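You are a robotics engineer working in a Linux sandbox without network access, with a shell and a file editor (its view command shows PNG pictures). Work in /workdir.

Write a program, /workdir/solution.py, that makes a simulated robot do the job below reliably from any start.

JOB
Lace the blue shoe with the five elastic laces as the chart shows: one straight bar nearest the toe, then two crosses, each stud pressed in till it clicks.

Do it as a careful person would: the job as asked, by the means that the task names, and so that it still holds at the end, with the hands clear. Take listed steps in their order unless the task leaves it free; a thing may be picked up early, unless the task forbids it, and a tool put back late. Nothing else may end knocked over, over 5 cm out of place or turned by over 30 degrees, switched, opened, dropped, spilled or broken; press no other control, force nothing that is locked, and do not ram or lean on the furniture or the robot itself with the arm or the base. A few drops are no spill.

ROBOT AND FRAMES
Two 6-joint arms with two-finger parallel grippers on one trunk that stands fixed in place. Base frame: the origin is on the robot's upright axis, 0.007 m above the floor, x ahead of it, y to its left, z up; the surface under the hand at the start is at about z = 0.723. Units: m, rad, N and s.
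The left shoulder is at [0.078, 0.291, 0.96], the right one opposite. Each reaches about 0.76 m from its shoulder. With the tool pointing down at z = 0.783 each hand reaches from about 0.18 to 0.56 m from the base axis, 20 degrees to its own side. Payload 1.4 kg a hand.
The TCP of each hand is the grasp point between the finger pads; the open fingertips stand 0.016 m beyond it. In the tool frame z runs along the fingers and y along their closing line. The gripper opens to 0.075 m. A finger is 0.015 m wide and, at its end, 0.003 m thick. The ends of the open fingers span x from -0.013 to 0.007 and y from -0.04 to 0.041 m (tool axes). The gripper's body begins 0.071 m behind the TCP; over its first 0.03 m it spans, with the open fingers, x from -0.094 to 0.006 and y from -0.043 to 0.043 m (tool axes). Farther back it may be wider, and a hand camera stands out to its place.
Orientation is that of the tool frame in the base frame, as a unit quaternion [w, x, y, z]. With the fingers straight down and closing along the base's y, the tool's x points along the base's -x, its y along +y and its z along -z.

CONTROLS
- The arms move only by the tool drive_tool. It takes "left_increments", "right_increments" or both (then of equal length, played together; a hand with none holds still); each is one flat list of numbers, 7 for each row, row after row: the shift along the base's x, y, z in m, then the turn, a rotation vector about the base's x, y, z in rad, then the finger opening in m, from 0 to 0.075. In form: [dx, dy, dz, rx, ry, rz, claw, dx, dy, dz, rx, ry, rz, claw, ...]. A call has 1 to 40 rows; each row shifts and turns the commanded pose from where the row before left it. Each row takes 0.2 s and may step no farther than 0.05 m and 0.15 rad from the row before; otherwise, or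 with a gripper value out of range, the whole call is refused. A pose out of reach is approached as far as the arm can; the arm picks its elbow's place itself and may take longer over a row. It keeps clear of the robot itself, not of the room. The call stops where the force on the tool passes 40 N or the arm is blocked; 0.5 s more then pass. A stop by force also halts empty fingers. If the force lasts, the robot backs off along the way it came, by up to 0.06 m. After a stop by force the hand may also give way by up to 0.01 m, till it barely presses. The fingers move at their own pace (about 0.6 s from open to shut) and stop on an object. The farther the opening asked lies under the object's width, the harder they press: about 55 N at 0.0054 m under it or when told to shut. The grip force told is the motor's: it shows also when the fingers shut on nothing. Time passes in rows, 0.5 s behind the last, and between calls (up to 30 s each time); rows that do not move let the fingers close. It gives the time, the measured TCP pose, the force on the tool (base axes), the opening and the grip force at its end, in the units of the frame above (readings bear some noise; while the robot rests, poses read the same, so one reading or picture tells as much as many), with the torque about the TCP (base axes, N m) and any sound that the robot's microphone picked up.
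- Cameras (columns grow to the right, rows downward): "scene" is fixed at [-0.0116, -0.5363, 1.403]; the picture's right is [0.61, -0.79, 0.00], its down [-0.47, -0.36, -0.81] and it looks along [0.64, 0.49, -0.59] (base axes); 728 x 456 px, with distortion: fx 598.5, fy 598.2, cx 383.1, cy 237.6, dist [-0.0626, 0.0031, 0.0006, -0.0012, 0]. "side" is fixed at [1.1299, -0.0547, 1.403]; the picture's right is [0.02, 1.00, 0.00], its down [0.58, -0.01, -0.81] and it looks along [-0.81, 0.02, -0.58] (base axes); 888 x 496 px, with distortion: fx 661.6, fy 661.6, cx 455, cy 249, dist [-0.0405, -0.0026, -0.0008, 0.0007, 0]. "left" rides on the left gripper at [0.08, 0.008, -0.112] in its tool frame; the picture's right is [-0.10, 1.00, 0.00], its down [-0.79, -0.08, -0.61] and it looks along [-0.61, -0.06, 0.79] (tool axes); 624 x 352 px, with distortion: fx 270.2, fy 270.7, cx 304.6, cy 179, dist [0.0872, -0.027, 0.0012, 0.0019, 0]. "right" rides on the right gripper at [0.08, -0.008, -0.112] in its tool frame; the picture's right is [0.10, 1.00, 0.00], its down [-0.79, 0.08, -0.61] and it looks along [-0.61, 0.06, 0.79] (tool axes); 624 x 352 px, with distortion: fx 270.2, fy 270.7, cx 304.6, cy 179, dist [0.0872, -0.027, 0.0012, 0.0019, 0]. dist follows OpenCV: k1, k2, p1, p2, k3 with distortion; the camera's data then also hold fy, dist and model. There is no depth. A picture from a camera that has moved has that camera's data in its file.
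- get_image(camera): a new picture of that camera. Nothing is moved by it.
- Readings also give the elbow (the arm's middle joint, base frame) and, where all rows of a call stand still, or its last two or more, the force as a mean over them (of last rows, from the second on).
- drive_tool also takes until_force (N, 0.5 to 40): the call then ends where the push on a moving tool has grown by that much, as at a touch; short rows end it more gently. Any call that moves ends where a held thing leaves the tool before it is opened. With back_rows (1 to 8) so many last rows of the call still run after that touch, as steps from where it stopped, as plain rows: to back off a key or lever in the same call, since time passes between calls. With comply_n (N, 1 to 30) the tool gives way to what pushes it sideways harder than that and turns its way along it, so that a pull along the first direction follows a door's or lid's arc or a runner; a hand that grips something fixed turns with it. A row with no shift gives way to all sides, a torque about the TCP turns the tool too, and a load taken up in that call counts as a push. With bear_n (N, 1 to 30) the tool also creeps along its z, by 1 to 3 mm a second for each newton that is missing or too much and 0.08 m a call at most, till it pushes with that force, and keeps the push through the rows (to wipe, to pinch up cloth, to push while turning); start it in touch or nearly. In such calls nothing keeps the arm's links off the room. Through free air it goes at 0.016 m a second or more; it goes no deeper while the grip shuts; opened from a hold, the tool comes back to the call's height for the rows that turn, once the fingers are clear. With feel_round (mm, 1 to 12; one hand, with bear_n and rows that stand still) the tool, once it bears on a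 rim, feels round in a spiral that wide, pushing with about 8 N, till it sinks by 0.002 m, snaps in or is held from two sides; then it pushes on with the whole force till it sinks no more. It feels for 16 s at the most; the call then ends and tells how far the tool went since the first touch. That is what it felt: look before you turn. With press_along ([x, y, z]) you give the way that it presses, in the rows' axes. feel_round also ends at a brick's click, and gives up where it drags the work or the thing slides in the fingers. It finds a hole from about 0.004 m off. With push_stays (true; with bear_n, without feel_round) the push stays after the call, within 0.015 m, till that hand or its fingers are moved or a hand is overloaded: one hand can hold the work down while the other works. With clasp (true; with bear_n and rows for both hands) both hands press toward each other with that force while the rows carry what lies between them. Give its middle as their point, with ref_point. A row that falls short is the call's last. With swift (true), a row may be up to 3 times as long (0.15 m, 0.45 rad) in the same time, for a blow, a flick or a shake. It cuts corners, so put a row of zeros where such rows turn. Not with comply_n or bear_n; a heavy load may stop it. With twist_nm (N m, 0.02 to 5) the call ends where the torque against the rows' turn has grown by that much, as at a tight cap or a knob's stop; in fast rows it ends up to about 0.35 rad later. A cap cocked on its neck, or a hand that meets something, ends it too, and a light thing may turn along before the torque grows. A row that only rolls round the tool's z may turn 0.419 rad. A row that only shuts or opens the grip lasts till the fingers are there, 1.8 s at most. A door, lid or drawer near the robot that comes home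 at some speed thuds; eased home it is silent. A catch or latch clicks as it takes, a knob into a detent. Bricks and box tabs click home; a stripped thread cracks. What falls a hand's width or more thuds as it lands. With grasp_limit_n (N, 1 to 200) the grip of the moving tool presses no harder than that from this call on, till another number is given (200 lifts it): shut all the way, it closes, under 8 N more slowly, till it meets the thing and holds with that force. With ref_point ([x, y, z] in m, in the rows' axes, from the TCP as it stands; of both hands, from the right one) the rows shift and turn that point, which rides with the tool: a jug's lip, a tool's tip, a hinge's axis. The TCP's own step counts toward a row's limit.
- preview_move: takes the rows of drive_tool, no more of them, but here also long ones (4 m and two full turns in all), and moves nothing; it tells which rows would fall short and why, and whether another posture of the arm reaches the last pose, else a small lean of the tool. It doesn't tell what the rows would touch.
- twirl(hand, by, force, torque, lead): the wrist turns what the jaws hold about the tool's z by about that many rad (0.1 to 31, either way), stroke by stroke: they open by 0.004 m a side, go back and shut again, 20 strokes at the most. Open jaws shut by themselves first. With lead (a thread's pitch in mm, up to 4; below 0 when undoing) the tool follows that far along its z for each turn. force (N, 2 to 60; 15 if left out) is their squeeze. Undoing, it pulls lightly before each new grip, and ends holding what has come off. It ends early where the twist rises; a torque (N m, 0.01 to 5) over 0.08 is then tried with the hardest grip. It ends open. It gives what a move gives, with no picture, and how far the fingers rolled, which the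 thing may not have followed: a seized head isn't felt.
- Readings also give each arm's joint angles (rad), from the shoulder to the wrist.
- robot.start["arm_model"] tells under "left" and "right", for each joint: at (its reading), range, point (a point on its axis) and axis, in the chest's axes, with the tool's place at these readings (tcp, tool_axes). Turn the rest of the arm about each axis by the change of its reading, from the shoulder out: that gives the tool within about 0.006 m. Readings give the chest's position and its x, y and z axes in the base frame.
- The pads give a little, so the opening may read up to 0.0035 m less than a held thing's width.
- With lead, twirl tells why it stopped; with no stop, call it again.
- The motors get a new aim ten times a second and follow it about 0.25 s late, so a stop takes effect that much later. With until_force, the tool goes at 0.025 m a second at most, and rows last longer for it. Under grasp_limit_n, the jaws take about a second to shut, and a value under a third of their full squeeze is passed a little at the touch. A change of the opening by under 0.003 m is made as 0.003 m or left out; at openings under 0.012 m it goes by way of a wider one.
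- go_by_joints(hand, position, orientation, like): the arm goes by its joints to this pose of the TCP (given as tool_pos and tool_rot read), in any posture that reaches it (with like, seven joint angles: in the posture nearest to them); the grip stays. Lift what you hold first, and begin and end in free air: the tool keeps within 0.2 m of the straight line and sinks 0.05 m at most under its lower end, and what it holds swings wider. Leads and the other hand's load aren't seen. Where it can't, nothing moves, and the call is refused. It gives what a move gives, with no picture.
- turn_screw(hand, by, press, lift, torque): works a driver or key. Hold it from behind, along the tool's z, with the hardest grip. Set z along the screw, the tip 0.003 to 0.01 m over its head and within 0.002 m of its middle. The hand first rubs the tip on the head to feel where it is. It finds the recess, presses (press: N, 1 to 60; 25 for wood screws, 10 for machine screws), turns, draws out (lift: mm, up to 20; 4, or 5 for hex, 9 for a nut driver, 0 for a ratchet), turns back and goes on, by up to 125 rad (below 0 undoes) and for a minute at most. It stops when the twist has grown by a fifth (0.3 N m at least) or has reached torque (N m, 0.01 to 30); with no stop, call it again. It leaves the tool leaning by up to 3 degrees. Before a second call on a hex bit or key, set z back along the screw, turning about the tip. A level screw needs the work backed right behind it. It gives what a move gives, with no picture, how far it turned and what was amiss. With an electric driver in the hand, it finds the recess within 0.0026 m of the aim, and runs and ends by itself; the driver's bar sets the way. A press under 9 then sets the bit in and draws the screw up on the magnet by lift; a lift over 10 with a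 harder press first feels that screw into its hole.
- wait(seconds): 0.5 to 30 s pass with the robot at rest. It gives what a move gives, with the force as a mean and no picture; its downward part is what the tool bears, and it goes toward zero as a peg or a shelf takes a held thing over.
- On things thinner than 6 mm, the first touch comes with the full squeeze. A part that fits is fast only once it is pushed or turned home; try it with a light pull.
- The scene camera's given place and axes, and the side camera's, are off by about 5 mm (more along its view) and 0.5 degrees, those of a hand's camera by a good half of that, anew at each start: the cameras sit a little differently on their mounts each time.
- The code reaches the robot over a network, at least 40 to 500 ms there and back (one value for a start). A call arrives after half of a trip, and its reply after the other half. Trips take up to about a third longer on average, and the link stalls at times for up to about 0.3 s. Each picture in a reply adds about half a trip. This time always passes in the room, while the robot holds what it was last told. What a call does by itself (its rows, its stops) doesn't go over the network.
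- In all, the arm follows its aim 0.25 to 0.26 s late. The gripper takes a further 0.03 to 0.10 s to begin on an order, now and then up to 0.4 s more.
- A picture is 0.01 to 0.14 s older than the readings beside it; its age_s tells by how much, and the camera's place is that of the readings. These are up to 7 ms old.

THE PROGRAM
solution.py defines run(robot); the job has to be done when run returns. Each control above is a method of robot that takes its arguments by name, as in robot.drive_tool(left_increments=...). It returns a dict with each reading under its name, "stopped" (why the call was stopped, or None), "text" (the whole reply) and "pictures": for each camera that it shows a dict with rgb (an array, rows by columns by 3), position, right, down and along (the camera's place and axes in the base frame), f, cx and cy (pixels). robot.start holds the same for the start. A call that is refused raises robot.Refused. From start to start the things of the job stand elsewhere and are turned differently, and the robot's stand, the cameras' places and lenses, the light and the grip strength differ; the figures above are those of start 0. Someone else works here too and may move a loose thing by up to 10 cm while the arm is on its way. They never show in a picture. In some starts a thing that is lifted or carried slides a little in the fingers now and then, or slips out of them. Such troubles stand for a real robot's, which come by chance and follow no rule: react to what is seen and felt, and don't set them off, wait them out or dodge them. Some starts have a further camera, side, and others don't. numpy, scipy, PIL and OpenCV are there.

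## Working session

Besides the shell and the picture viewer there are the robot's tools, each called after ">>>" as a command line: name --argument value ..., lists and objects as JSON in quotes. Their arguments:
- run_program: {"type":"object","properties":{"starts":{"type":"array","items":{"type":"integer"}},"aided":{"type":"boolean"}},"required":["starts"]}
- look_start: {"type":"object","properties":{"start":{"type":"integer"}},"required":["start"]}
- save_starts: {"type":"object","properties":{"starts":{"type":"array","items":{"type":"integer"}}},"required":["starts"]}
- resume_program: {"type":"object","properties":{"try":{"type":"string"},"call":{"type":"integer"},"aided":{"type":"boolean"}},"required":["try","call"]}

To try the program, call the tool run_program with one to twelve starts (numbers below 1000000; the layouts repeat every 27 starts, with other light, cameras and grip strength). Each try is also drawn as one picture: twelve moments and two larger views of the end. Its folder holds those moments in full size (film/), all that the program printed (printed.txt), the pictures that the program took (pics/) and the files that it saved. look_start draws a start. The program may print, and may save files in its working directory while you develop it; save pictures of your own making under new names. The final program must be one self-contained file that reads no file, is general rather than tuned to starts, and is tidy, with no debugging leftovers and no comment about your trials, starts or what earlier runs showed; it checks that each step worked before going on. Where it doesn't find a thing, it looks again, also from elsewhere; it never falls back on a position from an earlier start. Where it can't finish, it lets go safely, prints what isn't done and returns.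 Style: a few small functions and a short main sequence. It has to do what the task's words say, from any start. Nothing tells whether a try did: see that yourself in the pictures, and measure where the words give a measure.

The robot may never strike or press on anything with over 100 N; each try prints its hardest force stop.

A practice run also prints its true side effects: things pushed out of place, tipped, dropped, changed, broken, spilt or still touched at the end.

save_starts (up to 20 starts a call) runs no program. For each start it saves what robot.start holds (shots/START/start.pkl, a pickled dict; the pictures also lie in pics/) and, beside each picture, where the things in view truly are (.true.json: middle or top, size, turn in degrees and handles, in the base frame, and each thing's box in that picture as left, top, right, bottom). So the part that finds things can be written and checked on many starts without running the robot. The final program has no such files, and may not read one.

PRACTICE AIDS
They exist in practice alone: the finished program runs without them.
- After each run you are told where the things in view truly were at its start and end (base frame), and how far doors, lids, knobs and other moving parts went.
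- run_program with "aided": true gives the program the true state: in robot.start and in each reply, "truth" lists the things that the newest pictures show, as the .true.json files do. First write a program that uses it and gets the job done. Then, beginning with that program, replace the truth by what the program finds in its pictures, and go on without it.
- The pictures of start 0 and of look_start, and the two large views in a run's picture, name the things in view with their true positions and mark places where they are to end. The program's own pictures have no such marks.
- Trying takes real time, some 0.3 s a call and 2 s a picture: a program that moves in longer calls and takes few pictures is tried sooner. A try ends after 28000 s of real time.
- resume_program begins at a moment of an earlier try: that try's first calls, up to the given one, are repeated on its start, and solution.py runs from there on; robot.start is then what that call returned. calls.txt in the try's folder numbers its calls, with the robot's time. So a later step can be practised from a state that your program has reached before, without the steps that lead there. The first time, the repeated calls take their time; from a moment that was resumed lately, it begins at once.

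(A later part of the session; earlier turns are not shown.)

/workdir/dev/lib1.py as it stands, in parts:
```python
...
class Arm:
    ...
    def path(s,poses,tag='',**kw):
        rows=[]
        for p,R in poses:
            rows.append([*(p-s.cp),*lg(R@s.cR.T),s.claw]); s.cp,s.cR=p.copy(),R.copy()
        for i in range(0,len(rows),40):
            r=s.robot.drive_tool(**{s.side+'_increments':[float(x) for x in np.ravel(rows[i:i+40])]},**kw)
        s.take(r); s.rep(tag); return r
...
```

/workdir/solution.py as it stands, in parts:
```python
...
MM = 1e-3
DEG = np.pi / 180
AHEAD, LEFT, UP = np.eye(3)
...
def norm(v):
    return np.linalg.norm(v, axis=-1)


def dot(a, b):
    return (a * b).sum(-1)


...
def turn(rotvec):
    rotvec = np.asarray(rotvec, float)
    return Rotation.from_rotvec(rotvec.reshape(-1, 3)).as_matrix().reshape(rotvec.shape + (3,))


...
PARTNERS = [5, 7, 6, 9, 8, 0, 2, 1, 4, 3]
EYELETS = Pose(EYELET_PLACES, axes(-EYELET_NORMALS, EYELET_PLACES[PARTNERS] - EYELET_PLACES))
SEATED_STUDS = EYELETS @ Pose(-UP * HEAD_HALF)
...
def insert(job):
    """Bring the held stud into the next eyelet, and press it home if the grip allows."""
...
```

>>> run_program --starts '[30003,30007,30008,30009,30010,30011,30012,30013,30014,30015,30016,30017]' --aided false

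```text
start 30003: the program ran to its end; ended at 1549 s after 701 calls; force stops 0; side effects: none; picture: runs/061_start30003/film.png
truly, at the start (base frame, m): orange elastic lace middle [0.601, 0.125, 0.754]; lace stud middle [0.57, 0.128, 0.754], turned -96.0 degrees; lace stud middle [0.632, 0.122, 0.754], turned 84.0 degrees; orange elastic lace middle [0.597, 0.083, 0.754]; lace stud middle [0.566, 0.086, 0.754], turned -96.0 degrees; lace stud middle [0.628, 0.08, 0.754], turned 84.0 degrees; orange elastic lace middle [0.593, 0.042, 0.754]; lace stud middle [0.562, 0.045, 0.754], turned -96.0 degrees; lace stud middle [0.623, 0.038, 0.754], turned 84.0 degrees; orange elastic lace middle [0.588, 0.0, 0.754]; lace stud middle [0.558, 0.003, 0.754], turned -96.0 degrees; lace stud middle [0.619, -0.003, 0.754], turned 84.0 degrees; orange elastic lace middle [0.584, -0.042, 0.754]; lace stud middle [0.553, -0.039, 0.754], turned -96.0 degrees; lace stud middle [0.615, -0.045, 0.754], turned 84.0 degrees; lace holder middle [0.593, 0.042, 0.744], turned -96.0 degrees
truly, at the end (base frame, m): orange elastic lace middle [0.544, -0.318, 0.844]; lace stud middle [0.534, -0.34, 0.84], turned -22.0 degrees; lace stud middle [0.546, -0.294, 0.849], turned 158.0 degrees; orange elastic lace middle [0.523, -0.318, 0.831]; lace stud middle [0.518, -0.341, 0.832], turned 0.0 degrees; lace stud middle [0.516, -0.296, 0.832], turned -177.0 degrees; orange elastic lace middle [0.545, -0.316, 0.849]; lace stud middle [0.549, -0.34, 0.849], turned 10.0 degrees; lace stud middle [0.531, -0.295, 0.84], turned -153.0 degrees; orange elastic lace middle [0.575, -0.314, 0.861]; lace stud middle [0.565, -0.339, 0.856], turned -16.0 degrees; lace stud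 middle [0.579, -0.29, 0.857], turned 165.0 degrees; orange elastic lace middle [0.574, -0.315, 0.863]; lace stud middle [0.582, -0.339, 0.859], turned 7.0 degrees; lace stud middle [0.562, -0.293, 0.856], turned -172.0 degrees; blue shoe tongue middle [0.565, -0.316, 0.838], turned to -6.5 degrees (shut -43.0, open 0.0)
truly, parts that move: blue shoe tongue turns from -43 (shut) to 0 (open) degrees: -6.5 at the start, -6.6 to -6.5 on the way, -6.5 at the end
Trying again: the right hand cannot reach there.
All ten studs have clicked home.

start 30007: the program ran to its end; ended at 1694 s after 713 calls; force stops 0; side effects: none; picture: runs/061_start30007/film.png
truly, at the start (base frame, m): orange elastic lace middle [0.578, 0.19, 0.755]; lace stud middle [0.548, 0.185, 0.755], turned -81.0 degrees; lace stud middle [0.609, 0.195, 0.755], turned 99.0 degrees; orange elastic lace middle [0.585, 0.149, 0.755]; lace stud middle [0.554, 0.144, 0.755], turned -81.0 degrees; lace stud middle [0.615, 0.153, 0.755], turned 99.0 degrees; orange elastic lace middle [0.592, 0.107, 0.755]; lace stud middle [0.561, 0.102, 0.755], turned -81.0 degrees; lace stud middle [0.622, 0.112, 0.755], turned 99.0 degrees; orange elastic lace middle [0.598, 0.066, 0.755]; lace stud middle [0.568, 0.061, 0.755], turned -81.0 degrees; lace stud middle [0.629, 0.071, 0.755], turned 99.0 degrees; orange elastic lace middle [0.605, 0.024, 0.755]; lace stud middle [0.574, 0.019, 0.755], turned -81.0 degrees; lace stud middle [0.635, 0.029, 0.755], turned 99.0 degrees; blue shoe tongue middle [0.514, -0.325, 0.839], turned to -6.5 degrees (shut -43.0, open 0.0)
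truly, at the end (base frame, m): orange elastic lace middle [0.472, -0.329, 0.831]; lace stud middle [0.47, -0.35, 0.834], turned 2.0 degrees; lace stud middle [0.469, -0.305, 0.833], turned 177.0 degrees; orange elastic lace middle [0.495, -0.326, 0.844]; lace stud middle [0.485, -0.35, 0.842], turned -21.0 degrees; lace stud middle [0.499, -0.303, 0.849], turned 152.0 degrees; orange elastic lace middle [0.497, -0.326, 0.848]; lace stud middle [0.501, -0.349, 0.85], turned 1.0 degrees; lace stud middle [0.484, -0.304, 0.841], turned -155.0 degrees; orange elastic lace middle [0.527, -0.324, 0.862]; lace stud middle [0.517, -0.348, 0.857], turned -22.0 degrees; lace stud middle [0.532, -0.3, 0.859], turned 163.0 degrees; orange elastic lace middle [0.525, -0.325, 0.863]; lace stud middle [0.534, -0.349, 0.859], turned 40.0 degrees; lace stud middle [0.515, -0.302, 0.858], turned -175.0 degrees; blue shoe tongue middle [0.517, -0.325, 0.839], turned to -6.2 degrees (shut -43.0, open 0.0)
truly, parts that move: blue shoe tongue turns from -43 (shut) to 0 (open) degrees: -6.5 at the start, -6.7 to -6.1 on the way, -6.2 at the end
Trying again: the right hand cannot reach there.
All ten studs have clicked home.

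start 30008: the program ran to its end; ended at 2187 s after 885 calls; force stops 0; side effects: none; picture: runs/061_start30008/film.png
truly, at the start (base frame, m): orange elastic lace middle [0.571, 0.224, 0.756]; lace stud middle [0.54, 0.223, 0.756], turned -89.0 degrees; lace stud middle [0.602, 0.224, 0.756], turned 91.0 degrees; orange elastic lace middle [0.572, 0.182, 0.756]; lace stud middle [0.541, 0.181, 0.756], turned -89.0 degrees; lace stud middle [0.603, 0.182, 0.756], turned 91.0 degrees; orange elastic lace middle [0.572, 0.14, 0.756]; lace stud middle [0.541, 0.139, 0.756], turned -89.0 degrees; lace stud middle [0.603, 0.14, 0.756], turned 91.0 degrees; orange elastic lace middle [0.573, 0.098, 0.756]; lace stud middle [0.542, 0.097, 0.756], turned -89.0 degrees; lace stud middle [0.604, 0.098, 0.756], turned 91.0 degrees; orange elastic lace middle [0.573, 0.056, 0.756]; lace stud middle [0.542, 0.055, 0.756], turned -89.0 degrees; lace stud middle [0.604, 0.056, 0.756], turned 91.0 degrees; blue shoe tongue middle [0.537, -0.327, 0.84], turned to -6.5 degrees (shut -43.0, open 0.0)
truly, at the end (base frame, m): orange elastic lace middle [0.495, -0.326, 0.833]; lace stud middle [0.491, -0.349, 0.834], turned 5.0 degrees; lace stud middle [0.489, -0.303, 0.834], turned -176.0 degrees; orange elastic lace middle [0.516, -0.325, 0.844]; lace stud middle [0.506, -0.348, 0.842], turned -32.0 degrees; lace stud middle [0.519, -0.302, 0.85], turned 155.0 degrees; orange elastic lace middle [0.517, -0.326, 0.849]; lace stud middle [0.521, -0.348, 0.85], turned 12.0 degrees; lace stud middle [0.504, -0.303, 0.842], turned -155.0 degrees; orange elastic lace middle [0.545, -0.323, 0.861]; lace stud middle [0.537, -0.347, 0.858], turned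 -14.0 degrees; lace stud middle [0.552, -0.299, 0.859], turned 163.0 degrees; orange elastic lace middle [0.545, -0.324, 0.862]; lace stud middle [0.554, -0.348, 0.86], turned 34.0 degrees; lace stud middle [0.536, -0.301, 0.858], turned -174.0 degrees; blue shoe tongue middle [0.537, -0.324, 0.84], turned to -6.5 degrees (shut -43.0, open 0.0)
truly, parts that move: blue shoe tongue turns from -43 (shut) to 0 (open) degrees: -6.5 at the start, -6.6 to -6.4 on the way, -6.5 at the end
Taking a new grip: the right arm was stopped.
Trying again: the right hand holds no stud.
All ten studs have clicked home.

start 30009: the program ran to its end; ended at 1326 s after 564 calls; force stops 0; side effects: none; picture: runs/061_start30009/film.png
truly, at the start (base frame, m): orange elastic lace middle [0.677, 0.228, 0.737]; lace stud middle [0.649, 0.24, 0.737], turned -112.0 degrees; lace stud middle [0.706, 0.217, 0.737], turned 68.0 degrees; orange elastic lace middle [0.662, 0.189, 0.737]; lace stud middle [0.633, 0.201, 0.737], turned -112.0 degrees; lace stud middle [0.69, 0.178, 0.737], turned 68.0 degrees; orange elastic lace middle [0.646, 0.15, 0.737]; lace stud middle [0.617, 0.162, 0.737], turned -112.0 degrees; lace stud middle [0.674, 0.139, 0.737], turned 68.0 degrees; orange elastic lace middle [0.63, 0.111, 0.737]; lace stud middle [0.601, 0.123, 0.737], turned -112.0 degrees; lace stud middle [0.659, 0.1, 0.737], turned 68.0 degrees; orange elastic lace middle [0.614, 0.072, 0.737]; lace stud middle [0.585, 0.084, 0.737], turned -112.0 degrees; lace stud middle [0.643, 0.061, 0.737], turned 68.0 degrees; blue shoe tongue middle [0.504, -0.281, 0.821], turned to -6.5 degrees (shut -43.0, open 0.0)
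truly, at the end (base frame, m): orange elastic lace middle [0.514, -0.284, 0.843]; lace stud middle [0.518, -0.309, 0.842], turned 17.0 degrees; lace stud middle [0.511, -0.259, 0.84], turned 174.0 degrees; orange elastic lace middle [0.516, -0.282, 0.842]; lace stud middle [0.502, -0.304, 0.84], turned -41.0 degrees; lace stud middle [0.528, -0.26, 0.842], turned 152.0 degrees; orange elastic lace middle [0.477, -0.277, 0.826]; lace stud middle [0.486, -0.301, 0.832], turned 32.0 degrees; lace stud middle [0.48, -0.253, 0.823], turned -168.0 degrees; orange elastic lace middle [0.484, -0.276, 0.825]; lace stud middle [0.471, -0.297, 0.823], turned -33.0 degrees; lace stud middle [0.495, -0.256, 0.832], turned 143.0 degrees; orange elastic lace middle [0.46, -0.273, 0.812]; lace stud middle [0.456, -0.294, 0.815], turned -12.0 degrees; lace stud middle [0.465, -0.25, 0.815], turned 172.0 degrees; blue shoe tongue middle [0.507, -0.282, 0.821], turned to -6.5 degrees (shut -43.0, open 0.0)
truly, parts that move: blue shoe tongue turns from -43 (shut) to 0 (open) degrees: -6.5 at the start, -6.6 to -6.4 on the way, -6.5 at the end
All ten studs have clicked home.

start 30010: the program ran to its end; ended at 1534 s after 619 calls; force stops 0; side effects: none; picture: runs/061_start30010/film.png
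truly, at the start (base frame, m): orange elastic lace middle [0.676, 0.137, 0.753]; lace stud middle [0.646, 0.145, 0.753], turned -106.0 degrees; lace stud middle [0.706, 0.128, 0.753], turned 74.0 degrees; orange elastic lace middle [0.665, 0.097, 0.753]; lace stud middle [0.635, 0.105, 0.753], turned -106.0 degrees; lace stud middle [0.694, 0.088, 0.753], turned 74.0 degrees; orange elastic lace middle [0.653, 0.056, 0.753]; lace stud middle [0.623, 0.065, 0.753], turned -106.0 degrees; lace stud middle [0.683, 0.048, 0.753], turned 74.0 degrees; orange elastic lace middle [0.641, 0.016, 0.753]; lace stud middle [0.612, 0.024, 0.753], turned -106.0 degrees; lace stud middle [0.671, 0.007, 0.753], turned 74.0 degrees; orange elastic lace middle [0.63, -0.025, 0.753]; lace stud middle [0.6, -0.016, 0.753], turned -106.0 degrees; lace stud middle [0.659, -0.033, 0.753], turned 74.0 degrees; blue shoe tongue middle [0.519, -0.367, 0.837], turned to -6.5 degrees (shut -43.0, open 0.0)
truly, at the end (base frame, m): orange elastic lace middle [0.475, -0.358, 0.828]; lace stud middle [0.471, -0.38, 0.832], turned -11.0 degrees; lace stud middle [0.481, -0.336, 0.831], turned 167.0 degrees; orange elastic lace middle [0.498, -0.361, 0.84]; lace stud middle [0.486, -0.383, 0.839], turned -25.0 degrees; lace stud middle [0.511, -0.342, 0.848], turned 142.0 degrees; orange elastic lace middle [0.5, -0.365, 0.845]; lace stud middle [0.501, -0.387, 0.848], turned -7.0 degrees; lace stud middle [0.496, -0.339, 0.839], turned 162.0 degrees; orange elastic lace middle [0.529, -0.368, 0.857]; lace stud middle [0.516, -0.39, 0.856], turned -30.0 degrees; lace stud middle [0.543, -0.348, 0.857], turned 148.0 degrees; orange elastic lace middle [0.528, -0.372, 0.858]; lace stud middle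 [0.533, -0.396, 0.858], turned 40.0 degrees; lace stud middle [0.526, -0.346, 0.856], turned 171.0 degrees; blue shoe tongue middle [0.522, -0.368, 0.837], turned to -6.6 degrees (shut -43.0, open 0.0)
truly, parts that move: blue shoe tongue turns from -43 (shut) to 0 (open) degrees: -6.5 at the start, -6.6 to -6.5 on the way, -6.6 at the end
All ten studs have clicked home.

start 30011: the program ran to its end; ended at 1536 s after 672 calls; force stops 0; side effects: none; picture: runs/061_start30011/film.png
truly, at the start (base frame, m): orange elastic lace middle [0.646, 0.087, 0.754]; lace stud middle [0.62, 0.104, 0.754], turned -123.0 degrees; lace stud middle [0.672, 0.07, 0.754], turned 57.0 degrees; orange elastic lace middle [0.623, 0.052, 0.754]; lace stud middle [0.597, 0.069, 0.754], turned -123.0 degrees; lace stud middle [0.649, 0.035, 0.754], turned 57.0 degrees; orange elastic lace middle [0.6, 0.017, 0.754]; lace stud middle [0.574, 0.034, 0.754], turned -123.0 degrees; lace stud middle [0.626, 0.0, 0.754], turned 57.0 degrees; orange elastic lace middle [0.577, -0.018, 0.754]; lace stud middle [0.551, -0.001, 0.754], turned -123.0 degrees; lace stud middle [0.603, -0.035, 0.754], turned 57.0 degrees; orange elastic lace middle [0.554, -0.053, 0.754]; lace stud middle [0.528, -0.037, 0.754], turned -123.0 degrees; lace stud middle [0.58, -0.07, 0.754], turned 57.0 degrees; blue shoe tongue middle [0.477, -0.368, 0.838], turned to -6.5 degrees (shut -43.0, open 0.0)
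truly, at the end (base frame, m): orange elastic lace middle [0.487, -0.368, 0.86]; lace stud middle [0.492, -0.394, 0.859], turned 8.0 degrees; lace stud middle [0.483, -0.344, 0.857], turned 176.0 degrees; orange elastic lace middle [0.489, -0.368, 0.86]; lace stud middle [0.475, -0.389, 0.857], turned -28.0 degrees; lace stud middle [0.5, -0.345, 0.858], turned 152.0 degrees; orange elastic lace middle [0.456, -0.364, 0.842]; lace stud middle [0.46, -0.387, 0.849], turned 24.0 degrees; lace stud middle [0.452, -0.339, 0.84], turned -165.0 degrees; orange elastic lace middle [0.437, -0.361, 0.831]; lace stud middle [0.429, -0.382, 0.833], turned -11.0 degrees; lace stud middle [0.437, -0.337, 0.832], turned 173.0 degrees; orange elastic lace middle [0.458, -0.365, 0.843]; lace stud middle [0.444, -0.384, 0.841], turned -31.0 degrees; lace stud middle [0.467, -0.342, 0.849], turned 146.0 degrees; blue shoe tongue middle [0.48, -0.367, 0.838], turned to -6.5 degrees (shut -43.0, open 0.0)
truly, parts that move: blue shoe tongue turns from -43 (shut) to 0 (open) degrees: -6.5 at the start, -6.6 to -6.5 on the way, -6.5 at the end
All ten studs have clicked home.

start 30012: the program ran to its end; ended at 1942 s after 724 calls; force stops 0; side effects: none; picture: runs/061_start30012/film.png
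truly, at the start (base frame, m): orange elastic lace middle [0.587, 0.031, 0.75]; lace stud middle [0.557, 0.04, 0.75], turned -107.0 degrees; lace stud middle [0.616, 0.022, 0.75], turned 73.0 degrees; orange elastic lace middle [0.574, -0.009, 0.75]; lace stud middle [0.545, 0.0, 0.75], turned -107.0 degrees; lace stud middle [0.604, -0.018, 0.75], turned 73.0 degrees; orange elastic lace middle [0.562, -0.049, 0.75]; lace stud middle [0.532, -0.04, 0.75], turned -107.0 degrees; lace stud middle [0.592, -0.058, 0.75], turned 73.0 degrees; orange elastic lace middle [0.55, -0.089, 0.75]; lace stud middle [0.52, -0.08, 0.75], turned -107.0 degrees; lace stud middle [0.579, -0.098, 0.75], turned 73.0 degrees; orange elastic lace middle [0.537, -0.129, 0.75]; lace stud middle [0.508, -0.12, 0.75], turned -107.0 degrees; lace stud middle [0.567, -0.139, 0.75], turned 73.0 degrees; blue shoe tongue middle [0.449, -0.39, 0.834], turned to -6.5 degrees (shut -43.0, open 0.0)
truly, at the end (base frame, m): orange elastic lace middle [0.41, -0.382, 0.828]; lace stud middle [0.401, -0.403, 0.829], turned -3.0 degrees; lace stud middle [0.41, -0.358, 0.829], turned 171.0 degrees; orange elastic lace middle [0.429, -0.384, 0.838]; lace stud middle [0.416, -0.406, 0.837], turned -34.0 degrees; lace stud middle [0.44, -0.364, 0.845], turned 129.0 degrees; orange elastic lace middle [0.432, -0.385, 0.841]; lace stud middle [0.431, -0.409, 0.845], turned 11.0 degrees; lace stud middle [0.425, -0.361, 0.836], turned -168.0 degrees; orange elastic lace middle [0.463, -0.392, 0.857]; lace stud middle [0.447, -0.412, 0.853], turned -42.0 degrees; lace stud middle [0.473, -0.369, 0.854], turned 151.0 degrees; orange elastic lace middle [0.462, -0.392, 0.859]; lace stud middle [0.463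, -0.417, 0.855], turned -5.0 degrees; lace stud middle [0.456, -0.367, 0.853], turned 175.0 degrees; blue shoe tongue middle [0.452, -0.39, 0.834], turned to -6.6 degrees (shut -43.0, open 0.0)
truly, parts that move: blue shoe tongue turns from -43 (shut) to 0 (open) degrees: -6.5 at the start, -6.6 to -6.5 on the way, -6.6 at the end
Trying again: the right hand holds no stud.
All ten studs have clicked home.

start 30013: the program ran to its end; ended at 1396 s after 586 calls; force stops 0; side effects: none; picture: runs/061_start30013/film.png
truly, at the start (base frame, m): orange elastic lace middle [0.579, 0.087, 0.738]; lace stud middle [0.548, 0.091, 0.738], turned -97.0 degrees; lace stud middle [0.609, 0.083, 0.738], turned 83.0 degrees; orange elastic lace middle [0.573, 0.046, 0.738]; lace stud middle [0.543, 0.05, 0.738], turned -97.0 degrees; lace stud middle [0.604, 0.042, 0.738], turned 83.0 degrees; orange elastic lace middle [0.568, 0.004, 0.738]; lace stud middle [0.537, 0.008, 0.738], turned -97.0 degrees; lace stud middle [0.599, 0.0, 0.738], turned 83.0 degrees; orange elastic lace middle [0.562, -0.038, 0.738]; lace stud middle [0.532, -0.034, 0.738], turned -97.0 degrees; lace stud middle [0.593, -0.042, 0.738], turned 83.0 degrees; orange elastic lace middle [0.557, -0.079, 0.738]; lace stud middle [0.526, -0.075, 0.738], turned -97.0 degrees; lace stud middle [0.588, -0.083, 0.738], turned 83.0 degrees; blue shoe tongue middle [0.478, -0.421, 0.822], turned to -6.5 degrees (shut -43.0, open 0.0)
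truly, at the end (base frame, m): orange elastic lace middle [0.439, -0.411, 0.815]; lace stud middle [0.429, -0.431, 0.816], turned -21.0 degrees; lace stud middle [0.442, -0.387, 0.816], turned 162.0 degrees; orange elastic lace middle [0.459, -0.415, 0.825]; lace stud middle [0.444, -0.435, 0.824], turned -36.0 degrees; lace stud middle [0.471, -0.395, 0.832], turned 136.0 degrees; orange elastic lace middle [0.457, -0.417, 0.826]; lace stud middle [0.459, -0.44, 0.832], turned 12.0 degrees; lace stud middle [0.457, -0.391, 0.824], turned -173.0 degrees; orange elastic lace middle [0.491, -0.425, 0.843]; lace stud middle [0.474, -0.444, 0.84], turned -49.0 degrees; lace stud middle [0.504, -0.403, 0.841], turned 145.0 degrees; orange elastic lace middle [0.489, -0.425, 0.845]; lace stud middle [0.489, -0.45, 0.842], turned 13.0 degrees; lace stud middle [0.487, -0.4, 0.84], turned 168.0 degrees; blue shoe tongue middle [0.481, -0.422, 0.822], turned to -6.3 degrees (shut -43.0, open 0.0)
truly, parts that move: blue shoe tongue turns from -43 (shut) to 0 (open) degrees: -6.5 at the start, -6.6 to -6.3 on the way, -6.3 at the end
All ten studs have clicked home.

start 30014: the program ran to its end; ended at 1838 s after 671 calls; force stops 0; side effects: none; picture: runs/061_start30014/film.png
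truly, at the start (base frame, m): orange elastic lace middle [0.606, 0.169, 0.743]; lace stud middle [0.575, 0.173, 0.743], turned -96.0 degrees; lace stud middle [0.637, 0.166, 0.743], turned 84.0 degrees; orange elastic lace middle [0.601, 0.128, 0.743]; lace stud middle [0.57, 0.131, 0.743], turned -96.0 degrees; lace stud middle [0.632, 0.124, 0.743], turned 84.0 degrees; orange elastic lace middle [0.597, 0.086, 0.743]; lace stud middle [0.566, 0.089, 0.743], turned -96.0 degrees; lace stud middle [0.627, 0.082, 0.743], turned 84.0 degrees; orange elastic lace middle [0.592, 0.044, 0.743]; lace stud middle [0.561, 0.048, 0.743], turned -96.0 degrees; lace stud middle [0.623, 0.041, 0.743], turned 84.0 degrees; orange elastic lace middle [0.587, 0.002, 0.743]; lace stud middle [0.556, 0.006, 0.743], turned -96.0 degrees; lace stud middle [0.618, -0.001, 0.743], turned 84.0 degrees; lace holder middle [0.597, 0.086, 0.734], turned -96.0 degrees
truly, at the end (base frame, m): orange elastic lace middle [0.465, -0.321, 0.822]; lace stud middle [0.457, -0.343, 0.822], turned -9.0 degrees; lace stud middle [0.461, -0.298, 0.822], turned -179.0 degrees; orange elastic lace middle [0.485, -0.323, 0.833]; lace stud middle [0.473, -0.344, 0.83], turned -28.0 degrees; lace stud middle [0.491, -0.3, 0.838], turned 151.0 degrees; orange elastic lace middle [0.486, -0.322, 0.834]; lace stud middle [0.488, -0.346, 0.838], turned 5.0 degrees; lace stud middle [0.476, -0.299, 0.829], turned -161.0 degrees; orange elastic lace middle [0.517, -0.324, 0.851]; lace stud middle [0.504, -0.347, 0.846], turned -35.0 degrees; lace stud middle [0.524, -0.3, 0.847], turned 159.0 degrees; orange elastic lace middle [0.517, -0.324, 0.853]; lace stud middle [0.521, -0.35, 0.848], turned -12.0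 degrees; lace stud middle [0.507, -0.301, 0.846], turned -179.0 degrees; blue shoe tongue middle [0.506, -0.324, 0.827], turned to -6.6 degrees (shut -43.0, open 0.0)
truly, parts that move: blue shoe tongue turns from -43 (shut) to 0 (open) degrees: -6.5 at the start, -6.6 to -6.5 on the way, -6.6 at the end
Trying again: the right hand holds no stud.
All ten studs have clicked home.

start 30015: the program ran to its end; ended at 1807 s after 668 calls; force stops 0; side effects: none; picture: runs/061_start30015/film.png
truly, at the start (base frame, m): orange elastic lace middle [0.514, 0.299, 0.739]; lace stud middle [0.484, 0.293, 0.739], turned -79.0 degrees; lace stud middle [0.545, 0.305, 0.739], turned 101.0 degrees; orange elastic lace middle [0.523, 0.258, 0.739]; lace stud middle [0.492, 0.252, 0.739], turned -79.0 degrees; lace stud middle [0.553, 0.264, 0.739], turned 101.0 degrees; orange elastic lace middle [0.531, 0.217, 0.739]; lace stud middle [0.5, 0.21, 0.739], turned -79.0 degrees; lace stud middle [0.561, 0.223, 0.739], turned 101.0 degrees; orange elastic lace middle [0.539, 0.175, 0.739]; lace stud middle [0.509, 0.169, 0.739], turned -79.0 degrees; lace stud middle [0.569, 0.181, 0.739], turned 101.0 degrees; orange elastic lace middle [0.547, 0.134, 0.739]; lace stud middle [0.517, 0.128, 0.739], turned -79.0 degrees; lace stud middle [0.578, 0.14, 0.739], turned 101.0 degrees; lace holder middle [0.531, 0.217, 0.73], turned -79.0 degrees
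truly, at the end (base frame, m): orange elastic lace middle [0.516, -0.19, 0.817]; lace stud middle [0.516, -0.212, 0.818], turned 9.0 degrees; lace stud middle [0.507, -0.168, 0.817], turned -167.0 degrees; orange elastic lace middle [0.537, -0.185, 0.828]; lace stud middle [0.531, -0.209, 0.825], turned -14.0 degrees; lace stud middle [0.537, -0.161, 0.834], turned 168.0 degrees; orange elastic lace middle [0.537, -0.184, 0.831]; lace stud middle [0.546, -0.207, 0.834], turned 37.0 degrees; lace stud middle [0.522, -0.165, 0.825], turned -145.0 degrees; orange elastic lace middle [0.567, -0.178, 0.847]; lace stud middle [0.562, -0.203, 0.842], turned -5.0 degrees; lace stud middle [0.568, -0.152, 0.843], turned 171.0 degrees; orange elastic lace middle [0.569, -0.179, 0.849]; lace stud middle [0.579, -0.202, 0.845], turned -9.0 degrees; lace stud middle [0.552, -0.158, 0.842], turned -163.0 degrees; blue shoe tongue middle [0.558, -0.18, 0.823], turned to -6.5 degrees (shut -43.0, open 0.0)
truly, parts that move: blue shoe tongue turns from -43 (shut) to 0 (open) degrees: -6.5 at the start, -6.6 to -6.4 on the way, -6.5 at the end
All ten studs have clicked home.

start 30016: the program ran to its end; ended at 1433 s after 584 calls; force stops 0; side effects: none; picture: runs/061_start30016/film.png
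truly, at the start (base frame, m): orange elastic lace middle [0.587, 0.097, 0.737]; lace stud middle [0.557, 0.106, 0.737], turned -108.0 degrees; lace stud middle [0.616, 0.087, 0.737], turned 72.0 degrees; orange elastic lace middle [0.574, 0.057, 0.737]; lace stud middle [0.545, 0.066, 0.737], turned -108.0 degrees; lace stud middle [0.604, 0.047, 0.737], turned 72.0 degrees; orange elastic lace middle [0.562, 0.016, 0.737]; lace stud middle [0.532, 0.026, 0.737], turned -108.0 degrees; lace stud middle [0.591, 0.007, 0.737], turned 72.0 degrees; orange elastic lace middle [0.549, -0.024, 0.737]; lace stud middle [0.519, -0.014, 0.737], turned -108.0 degrees; lace stud middle [0.578, -0.033, 0.737], turned 72.0 degrees; orange elastic lace middle [0.536, -0.064, 0.737]; lace stud middle [0.507, -0.054, 0.737], turned -108.0 degrees; lace stud middle [0.566, -0.073, 0.737], turned 72.0 degrees; blue shoe tongue middle [0.487, -0.384, 0.821], turned to -6.5 degrees (shut -43.0, open 0.0)
truly, at the end (base frame, m): orange elastic lace middle [0.443, -0.371, 0.813]; lace stud middle [0.438, -0.392, 0.816], turned -15.0 degrees; lace stud middle [0.451, -0.349, 0.815], turned 162.0 degrees; orange elastic lace middle [0.469, -0.378, 0.826]; lace stud middle [0.452, -0.397, 0.824], turned -43.0 degrees; lace stud middle [0.48, -0.357, 0.832], turned 139.0 degrees; orange elastic lace middle [0.471, -0.379, 0.828]; lace stud middle [0.467, -0.401, 0.832], turned -8.0 degrees; lace stud middle [0.466, -0.353, 0.823], turned -174.0 degrees; orange elastic lace middle [0.497, -0.389, 0.844]; lace stud middle [0.482, -0.406, 0.84], turned -119.0 degrees; lace stud middle [0.512, -0.366, 0.841], turned 149.0 degrees; orange elastic lace middle [0.5, -0.388, 0.848]; lace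 stud middle [0.498, -0.413, 0.842], turned -26.0 degrees; lace stud middle [0.496, -0.362, 0.84], turned 169.0 degrees; blue shoe tongue middle [0.489, -0.385, 0.822], turned to -6.1 degrees (shut -43.0, open 0.0)
truly, parts that move: blue shoe tongue turns from -43 (shut) to 0 (open) degrees: -6.5 at the start, -6.5 to -6 on the way, -6.1 at the end
All ten studs have clicked home.

start 30017: the program ran to its end; ended at 1299 s after 564 calls; force stops 0; side effects: none; picture: runs/061_start30017/film.png
truly, at the start (base frame, m): orange elastic lace middle [0.565, 0.003, 0.738]; lace stud middle [0.535, 0.005, 0.738], turned -93.0 degrees; lace stud middle [0.596, 0.001, 0.738], turned 87.0 degrees; orange elastic lace middle [0.563, -0.039, 0.738]; lace stud middle [0.532, -0.037, 0.738], turned -93.0 degrees; lace stud middle [0.594, -0.041, 0.738], turned 87.0 degrees; orange elastic lace middle [0.561, -0.081, 0.738]; lace stud middle [0.53, -0.079, 0.738], turned -93.0 degrees; lace stud middle [0.592, -0.082, 0.738], turned 87.0 degrees; orange elastic lace middle [0.559, -0.123, 0.738]; lace stud middle [0.528, -0.121, 0.738], turned -93.0 degrees; lace stud middle [0.59, -0.124, 0.738], turned 87.0 degrees; orange elastic lace middle [0.557, -0.165, 0.738]; lace stud middle [0.526, -0.163, 0.738], turned -93.0 degrees; lace stud middle [0.587, -0.166, 0.738], turned 87.0 degrees; blue shoe tongue middle [0.465, -0.376, 0.822], turned to -6.5 degrees (shut -43.0, open 0.0)
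truly, at the end (base frame, m): orange elastic lace middle [0.42, -0.368, 0.813]; lace stud middle [0.416, -0.389, 0.817], turned -12.0 degrees; lace stud middle [0.426, -0.345, 0.816], turned 170.0 degrees; orange elastic lace middle [0.445, -0.373, 0.827]; lace stud middle [0.43, -0.393, 0.825], turned -34.0 degrees; lace stud middle [0.456, -0.352, 0.832], turned 144.0 degrees; orange elastic lace middle [0.444, -0.372, 0.826]; lace stud middle [0.445, -0.396, 0.833], turned 30.0 degrees; lace stud middle [0.441, -0.348, 0.824], turned -169.0 degrees; orange elastic lace middle [0.473, -0.377, 0.841]; lace stud middle [0.461, -0.4, 0.841], turned -22.0 degrees; lace stud middle [0.488, -0.357, 0.842], turned 149.0 degrees; orange elastic lace middle [0.473, -0.381, 0.842]; lace stud middle [0.478, -0.406, 0.843], turned 18.0 degrees; lace stud middle [0.471, -0.355, 0.841], turned 167.0 degrees; blue shoe tongue middle [0.467, -0.378, 0.822], turned to -6.4 degrees (shut -43.0, open 0.0)
truly, parts that move: blue shoe tongue turns from -43 (shut) to 0 (open) degrees: -6.5 at the start, -6.5 to -6.4 on the way, -6.4 at the end
All ten studs have clicked home.
```

```bash
cd /workdir && cat dev/endv.py && python dev/endv.py 061; cp solution.py bak/final_061.py
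```

```text
import sys,glob,cv2,numpy as np
T=[]
for d in sorted(glob.glob(f'/workdir/runs/{sys.argv[1]}_*')):
    f=sorted(glob.glob(d+'/pics/*_right.png'),key=lambda f:int(f.split('/')[-1].split('_')[0]))[-1]; im=cv2.imread(f)
    b,g,r=np.moveaxis(im.astype(float),-1,0); m=((r>1.7*g)&(g>1.3*b)&(r>150)).astype(np.float32); m[:,:200]=0; m[:,430:]=0
    y,x=np.unravel_index(cv2.GaussianBlur(m,(0,0),30).argmax(),m.shape)
    t=cv2.resize(cv2.getRectSubPix(im,(150,170),(float(x),float(y))),None,fx=1.7,fy=1.7,interpolation=cv2.INTER_CUBIC)
    cv2.putText(t,d.split('start')[1],(2,14),0,0.5,(255,255,255),1); T.append(t)
while len(T)%4: T.append(0*T[0])
cv2.imwrite('/workdir/v/a.jpg',np.vstack([np.hstack(T[i:i+4]) for i in range(0,len(T),4)]))
```

View /workdir/v/a.jpg

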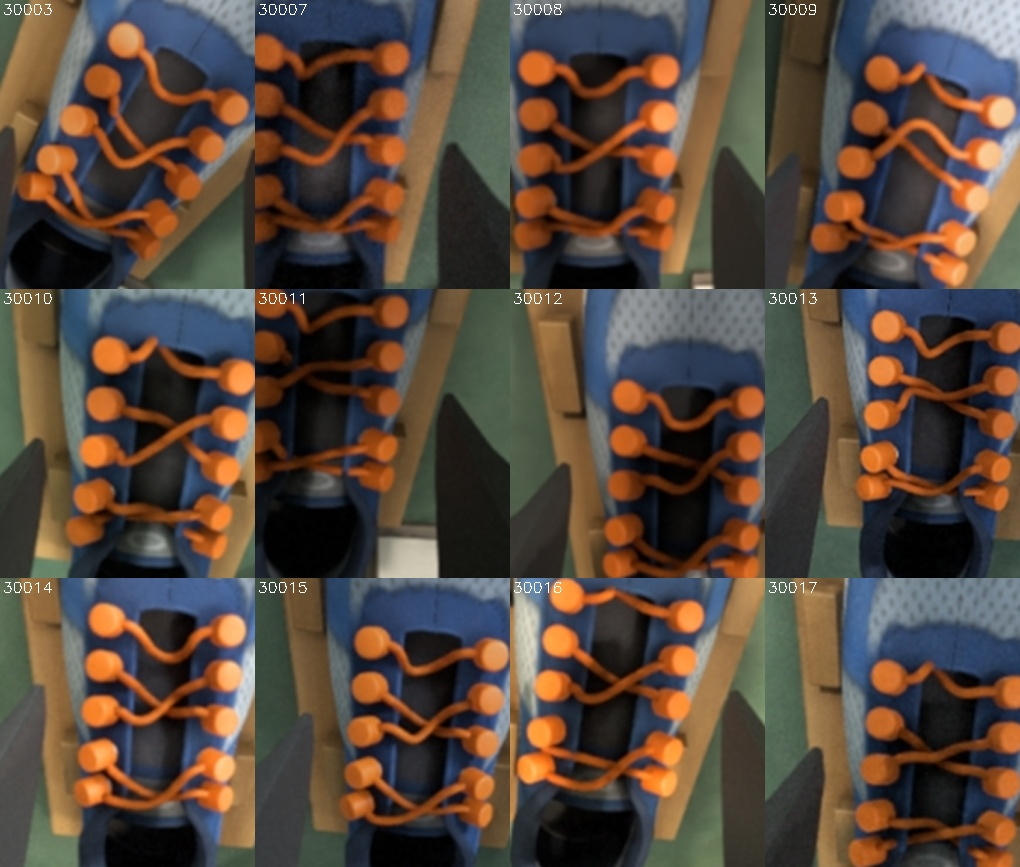

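```bash
cd /workdir && ls runs/061_start30016 && cat runs/061_start30016/printed.txt | head; grep -il "truly" -r runs/061_start30016 --include=*.txt --include=*.json | head; grep -n -i "stop\|reach" runs/061_start30008/calls.txt | head -5 | cut -c1-300; tail -3 runs/061_start30008/calls.txt | cut -c1-200
```

```text
calls.txt
film
film.png
pics
printed.txt
solution.py
All ten studs have clicked home.
883 2181.7 s drive_tool
884 2186.0 s drive_tool
885 2186.9 s go_by_joints
```

View /workdir/runs/061_start30016/film.png

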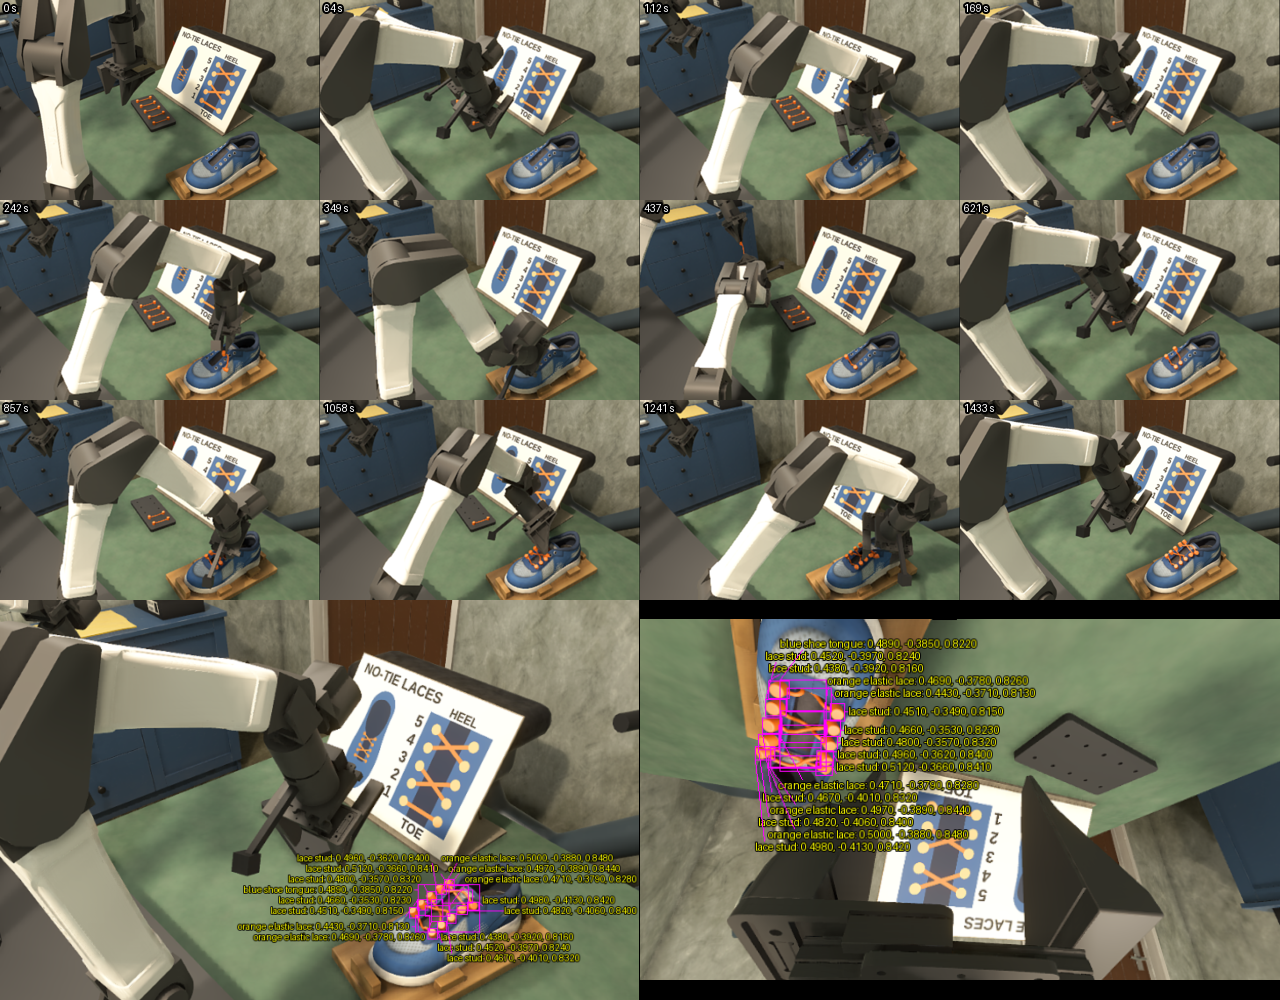

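```bash
cd /workdir && cat > dev/chk.py <<'E'
import sys,numpy as np
sys.path.insert(0,'/workdir')
from solution import *
from scipy.optimize import linear_sum_assignment
M=SEATED_STUDS.p
rows=[]
for line in open(sys.argv[1]):
    s,*v=line.split(); P=np.array(v,float).reshape(10,3)*MM
    best=None
    for yaw in np.linspace(-.5,.5,11):
        D=norm((P-P.mean(0))[:,None]-(M-M.mean(0))@turn(UP*yaw).T); i,j=linear_sum_assignment(D)
        if best is None or D[i,j].sum()<best[0]: best=(D[i,j].sum(),j)
    rows.append((s,P,best[1]))
def res(P,j,d):
    Q=(EYELETS.p-d*EYELETS.z)[j]; R=Rotation.align_vectors(P-P.mean(0),Q-Q.mean(0))[0].as_matrix()
    return (P-P.mean(0))@R-(Q-Q.mean(0)),R
d=min(np.arange(0,8,.1)*MM,key=lambda d:sum((res(P,j,d)[0]**2).sum() for _,P,j in rows))
for s,P,j in rows:
    r,R=res(P,j,d)
    print(s,'pairs as chart:',all(PARTNERS[a]==b for a,b in j.reshape(5,2)),'worst off %.1f mm, proudest %.1f mm, shoe tilt %.1f deg'%(norm(r).max()/MM,(-dot(r,EYELETS.z[j])).max()/MM,np.arccos(R[2,2])/DEG))
E
cat > /tmp/e61.txt <<'E'
30003 534 -340 840 546 -294 849 518 -341 832 516 -296 832 549 -340 849 531 -295 840 565 -339 856 579 -290 857 582 -339 859 562 -293 856
30007 470 -350 834 469 -305 833 485 -350 842 499 -303 849 501 -349 850 484 -304 841 517 -348 857 532 -300 859 534 -349 859 515 -302 858
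30008 491 -349 834 489 -303 834 506 -348 842 519 -302 850 521 -348 850 504 -303 842 537 -347 858 552 -299 859 554 -348 860 536 -301 858
30009 518 -309 842 511 -259 840 502 -304 840 528 -260 842 486 -301 832 480 -253 823 471 -297 823 495 -256 832 456 -294 815 465 -250 815
30010 471 -380 832 481 -336 831 486 -383 839 511 -342 848 501 -387 848 496 -339 839 516 -390 856 543 -348 857 533 -396 858 526 -346 856
30011 492 -394 859 483 -344 857 475 -389 857 500 -345 858 460 -387 849 452 -339 840 429 -382 833 437 -337 832 444 -384 841 467 -342 849
30012 401 -403 829 410 -358 829 416 -406 837 440 -364 845 431 -409 845 425 -361 836 447 -412 853 473 -369 854 463 -417 855 456 -367 853
30013 429 -431 816 442 -387 816 444 -435 824 471 -395 832 459 -440 832 457 -391 824 474 -444 840 504 -403 841 489 -450 842 487 -400 840
30014 457 -343 822 461 -298 822 473 -344 830 491 -300 838 488 -346 838 476 -299 829 504 -347 846 524 -300 847 521 -350 848 507 -301 846
30015 516 -212 818 507 -168 817 531 -209 825 537 -161 834 546 -207 834 522 -165 825 562 -203 842 568 -152 843 579 -202 845 552 -158 842
30016 438 -392 816 451 -349 815 452 -397 824 480 -357 832 467 -401 832 466 -353 823 482 -406 840 512 -366 841 498 -413 842 496 -362 840
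30017 416 -389 817 426 -345 816 430 -393 825 456 -352 832 445 -396 833 441 -348 824 461 -400 841 488 -357 842 478 -406 843 471 -355 841
E
python dev/chk.py /tmp/e61.txt; rm -rf __pycache__
```

```text
30003 pairs as chart: True worst off 1.1 mm, proudest 0.8 mm, shoe tilt 0.6 deg
30007 pairs as chart: True worst off 1.0 mm, proudest 0.9 mm, shoe tilt 0.9 deg
30008 pairs as chart: True worst off 1.0 mm, proudest 0.3 mm, shoe tilt 0.6 deg
30009 pairs as chart: True worst off 0.6 mm, proudest 0.4 mm, shoe tilt 0.4 deg
30010 pairs as chart: True worst off 1.1 mm, proudest 0.5 mm, shoe tilt 0.4 deg
30011 pairs as chart: True worst off 0.7 mm, proudest 0.4 mm, shoe tilt 0.9 deg
30012 pairs as chart: True worst off 0.8 mm, proudest 0.4 mm, shoe tilt 0.8 deg
30013 pairs as chart: True worst off 1.3 mm, proudest 0.4 mm, shoe tilt 0.7 deg
30014 pairs as chart: True worst off 0.8 mm, proudest 0.3 mm, shoe tilt 0.7 deg
30015 pairs as chart: True worst off 1.1 mm, proudest 0.8 mm, shoe tilt 0.8 deg
30016 pairs as chart: True worst off 1.2 mm, proudest 0.8 mm, shoe tilt 0.7 deg
30017 pairs as chart: True worst off 0.8 mm, proudest 0.7 mm, shoe tilt 0.9 deg
```

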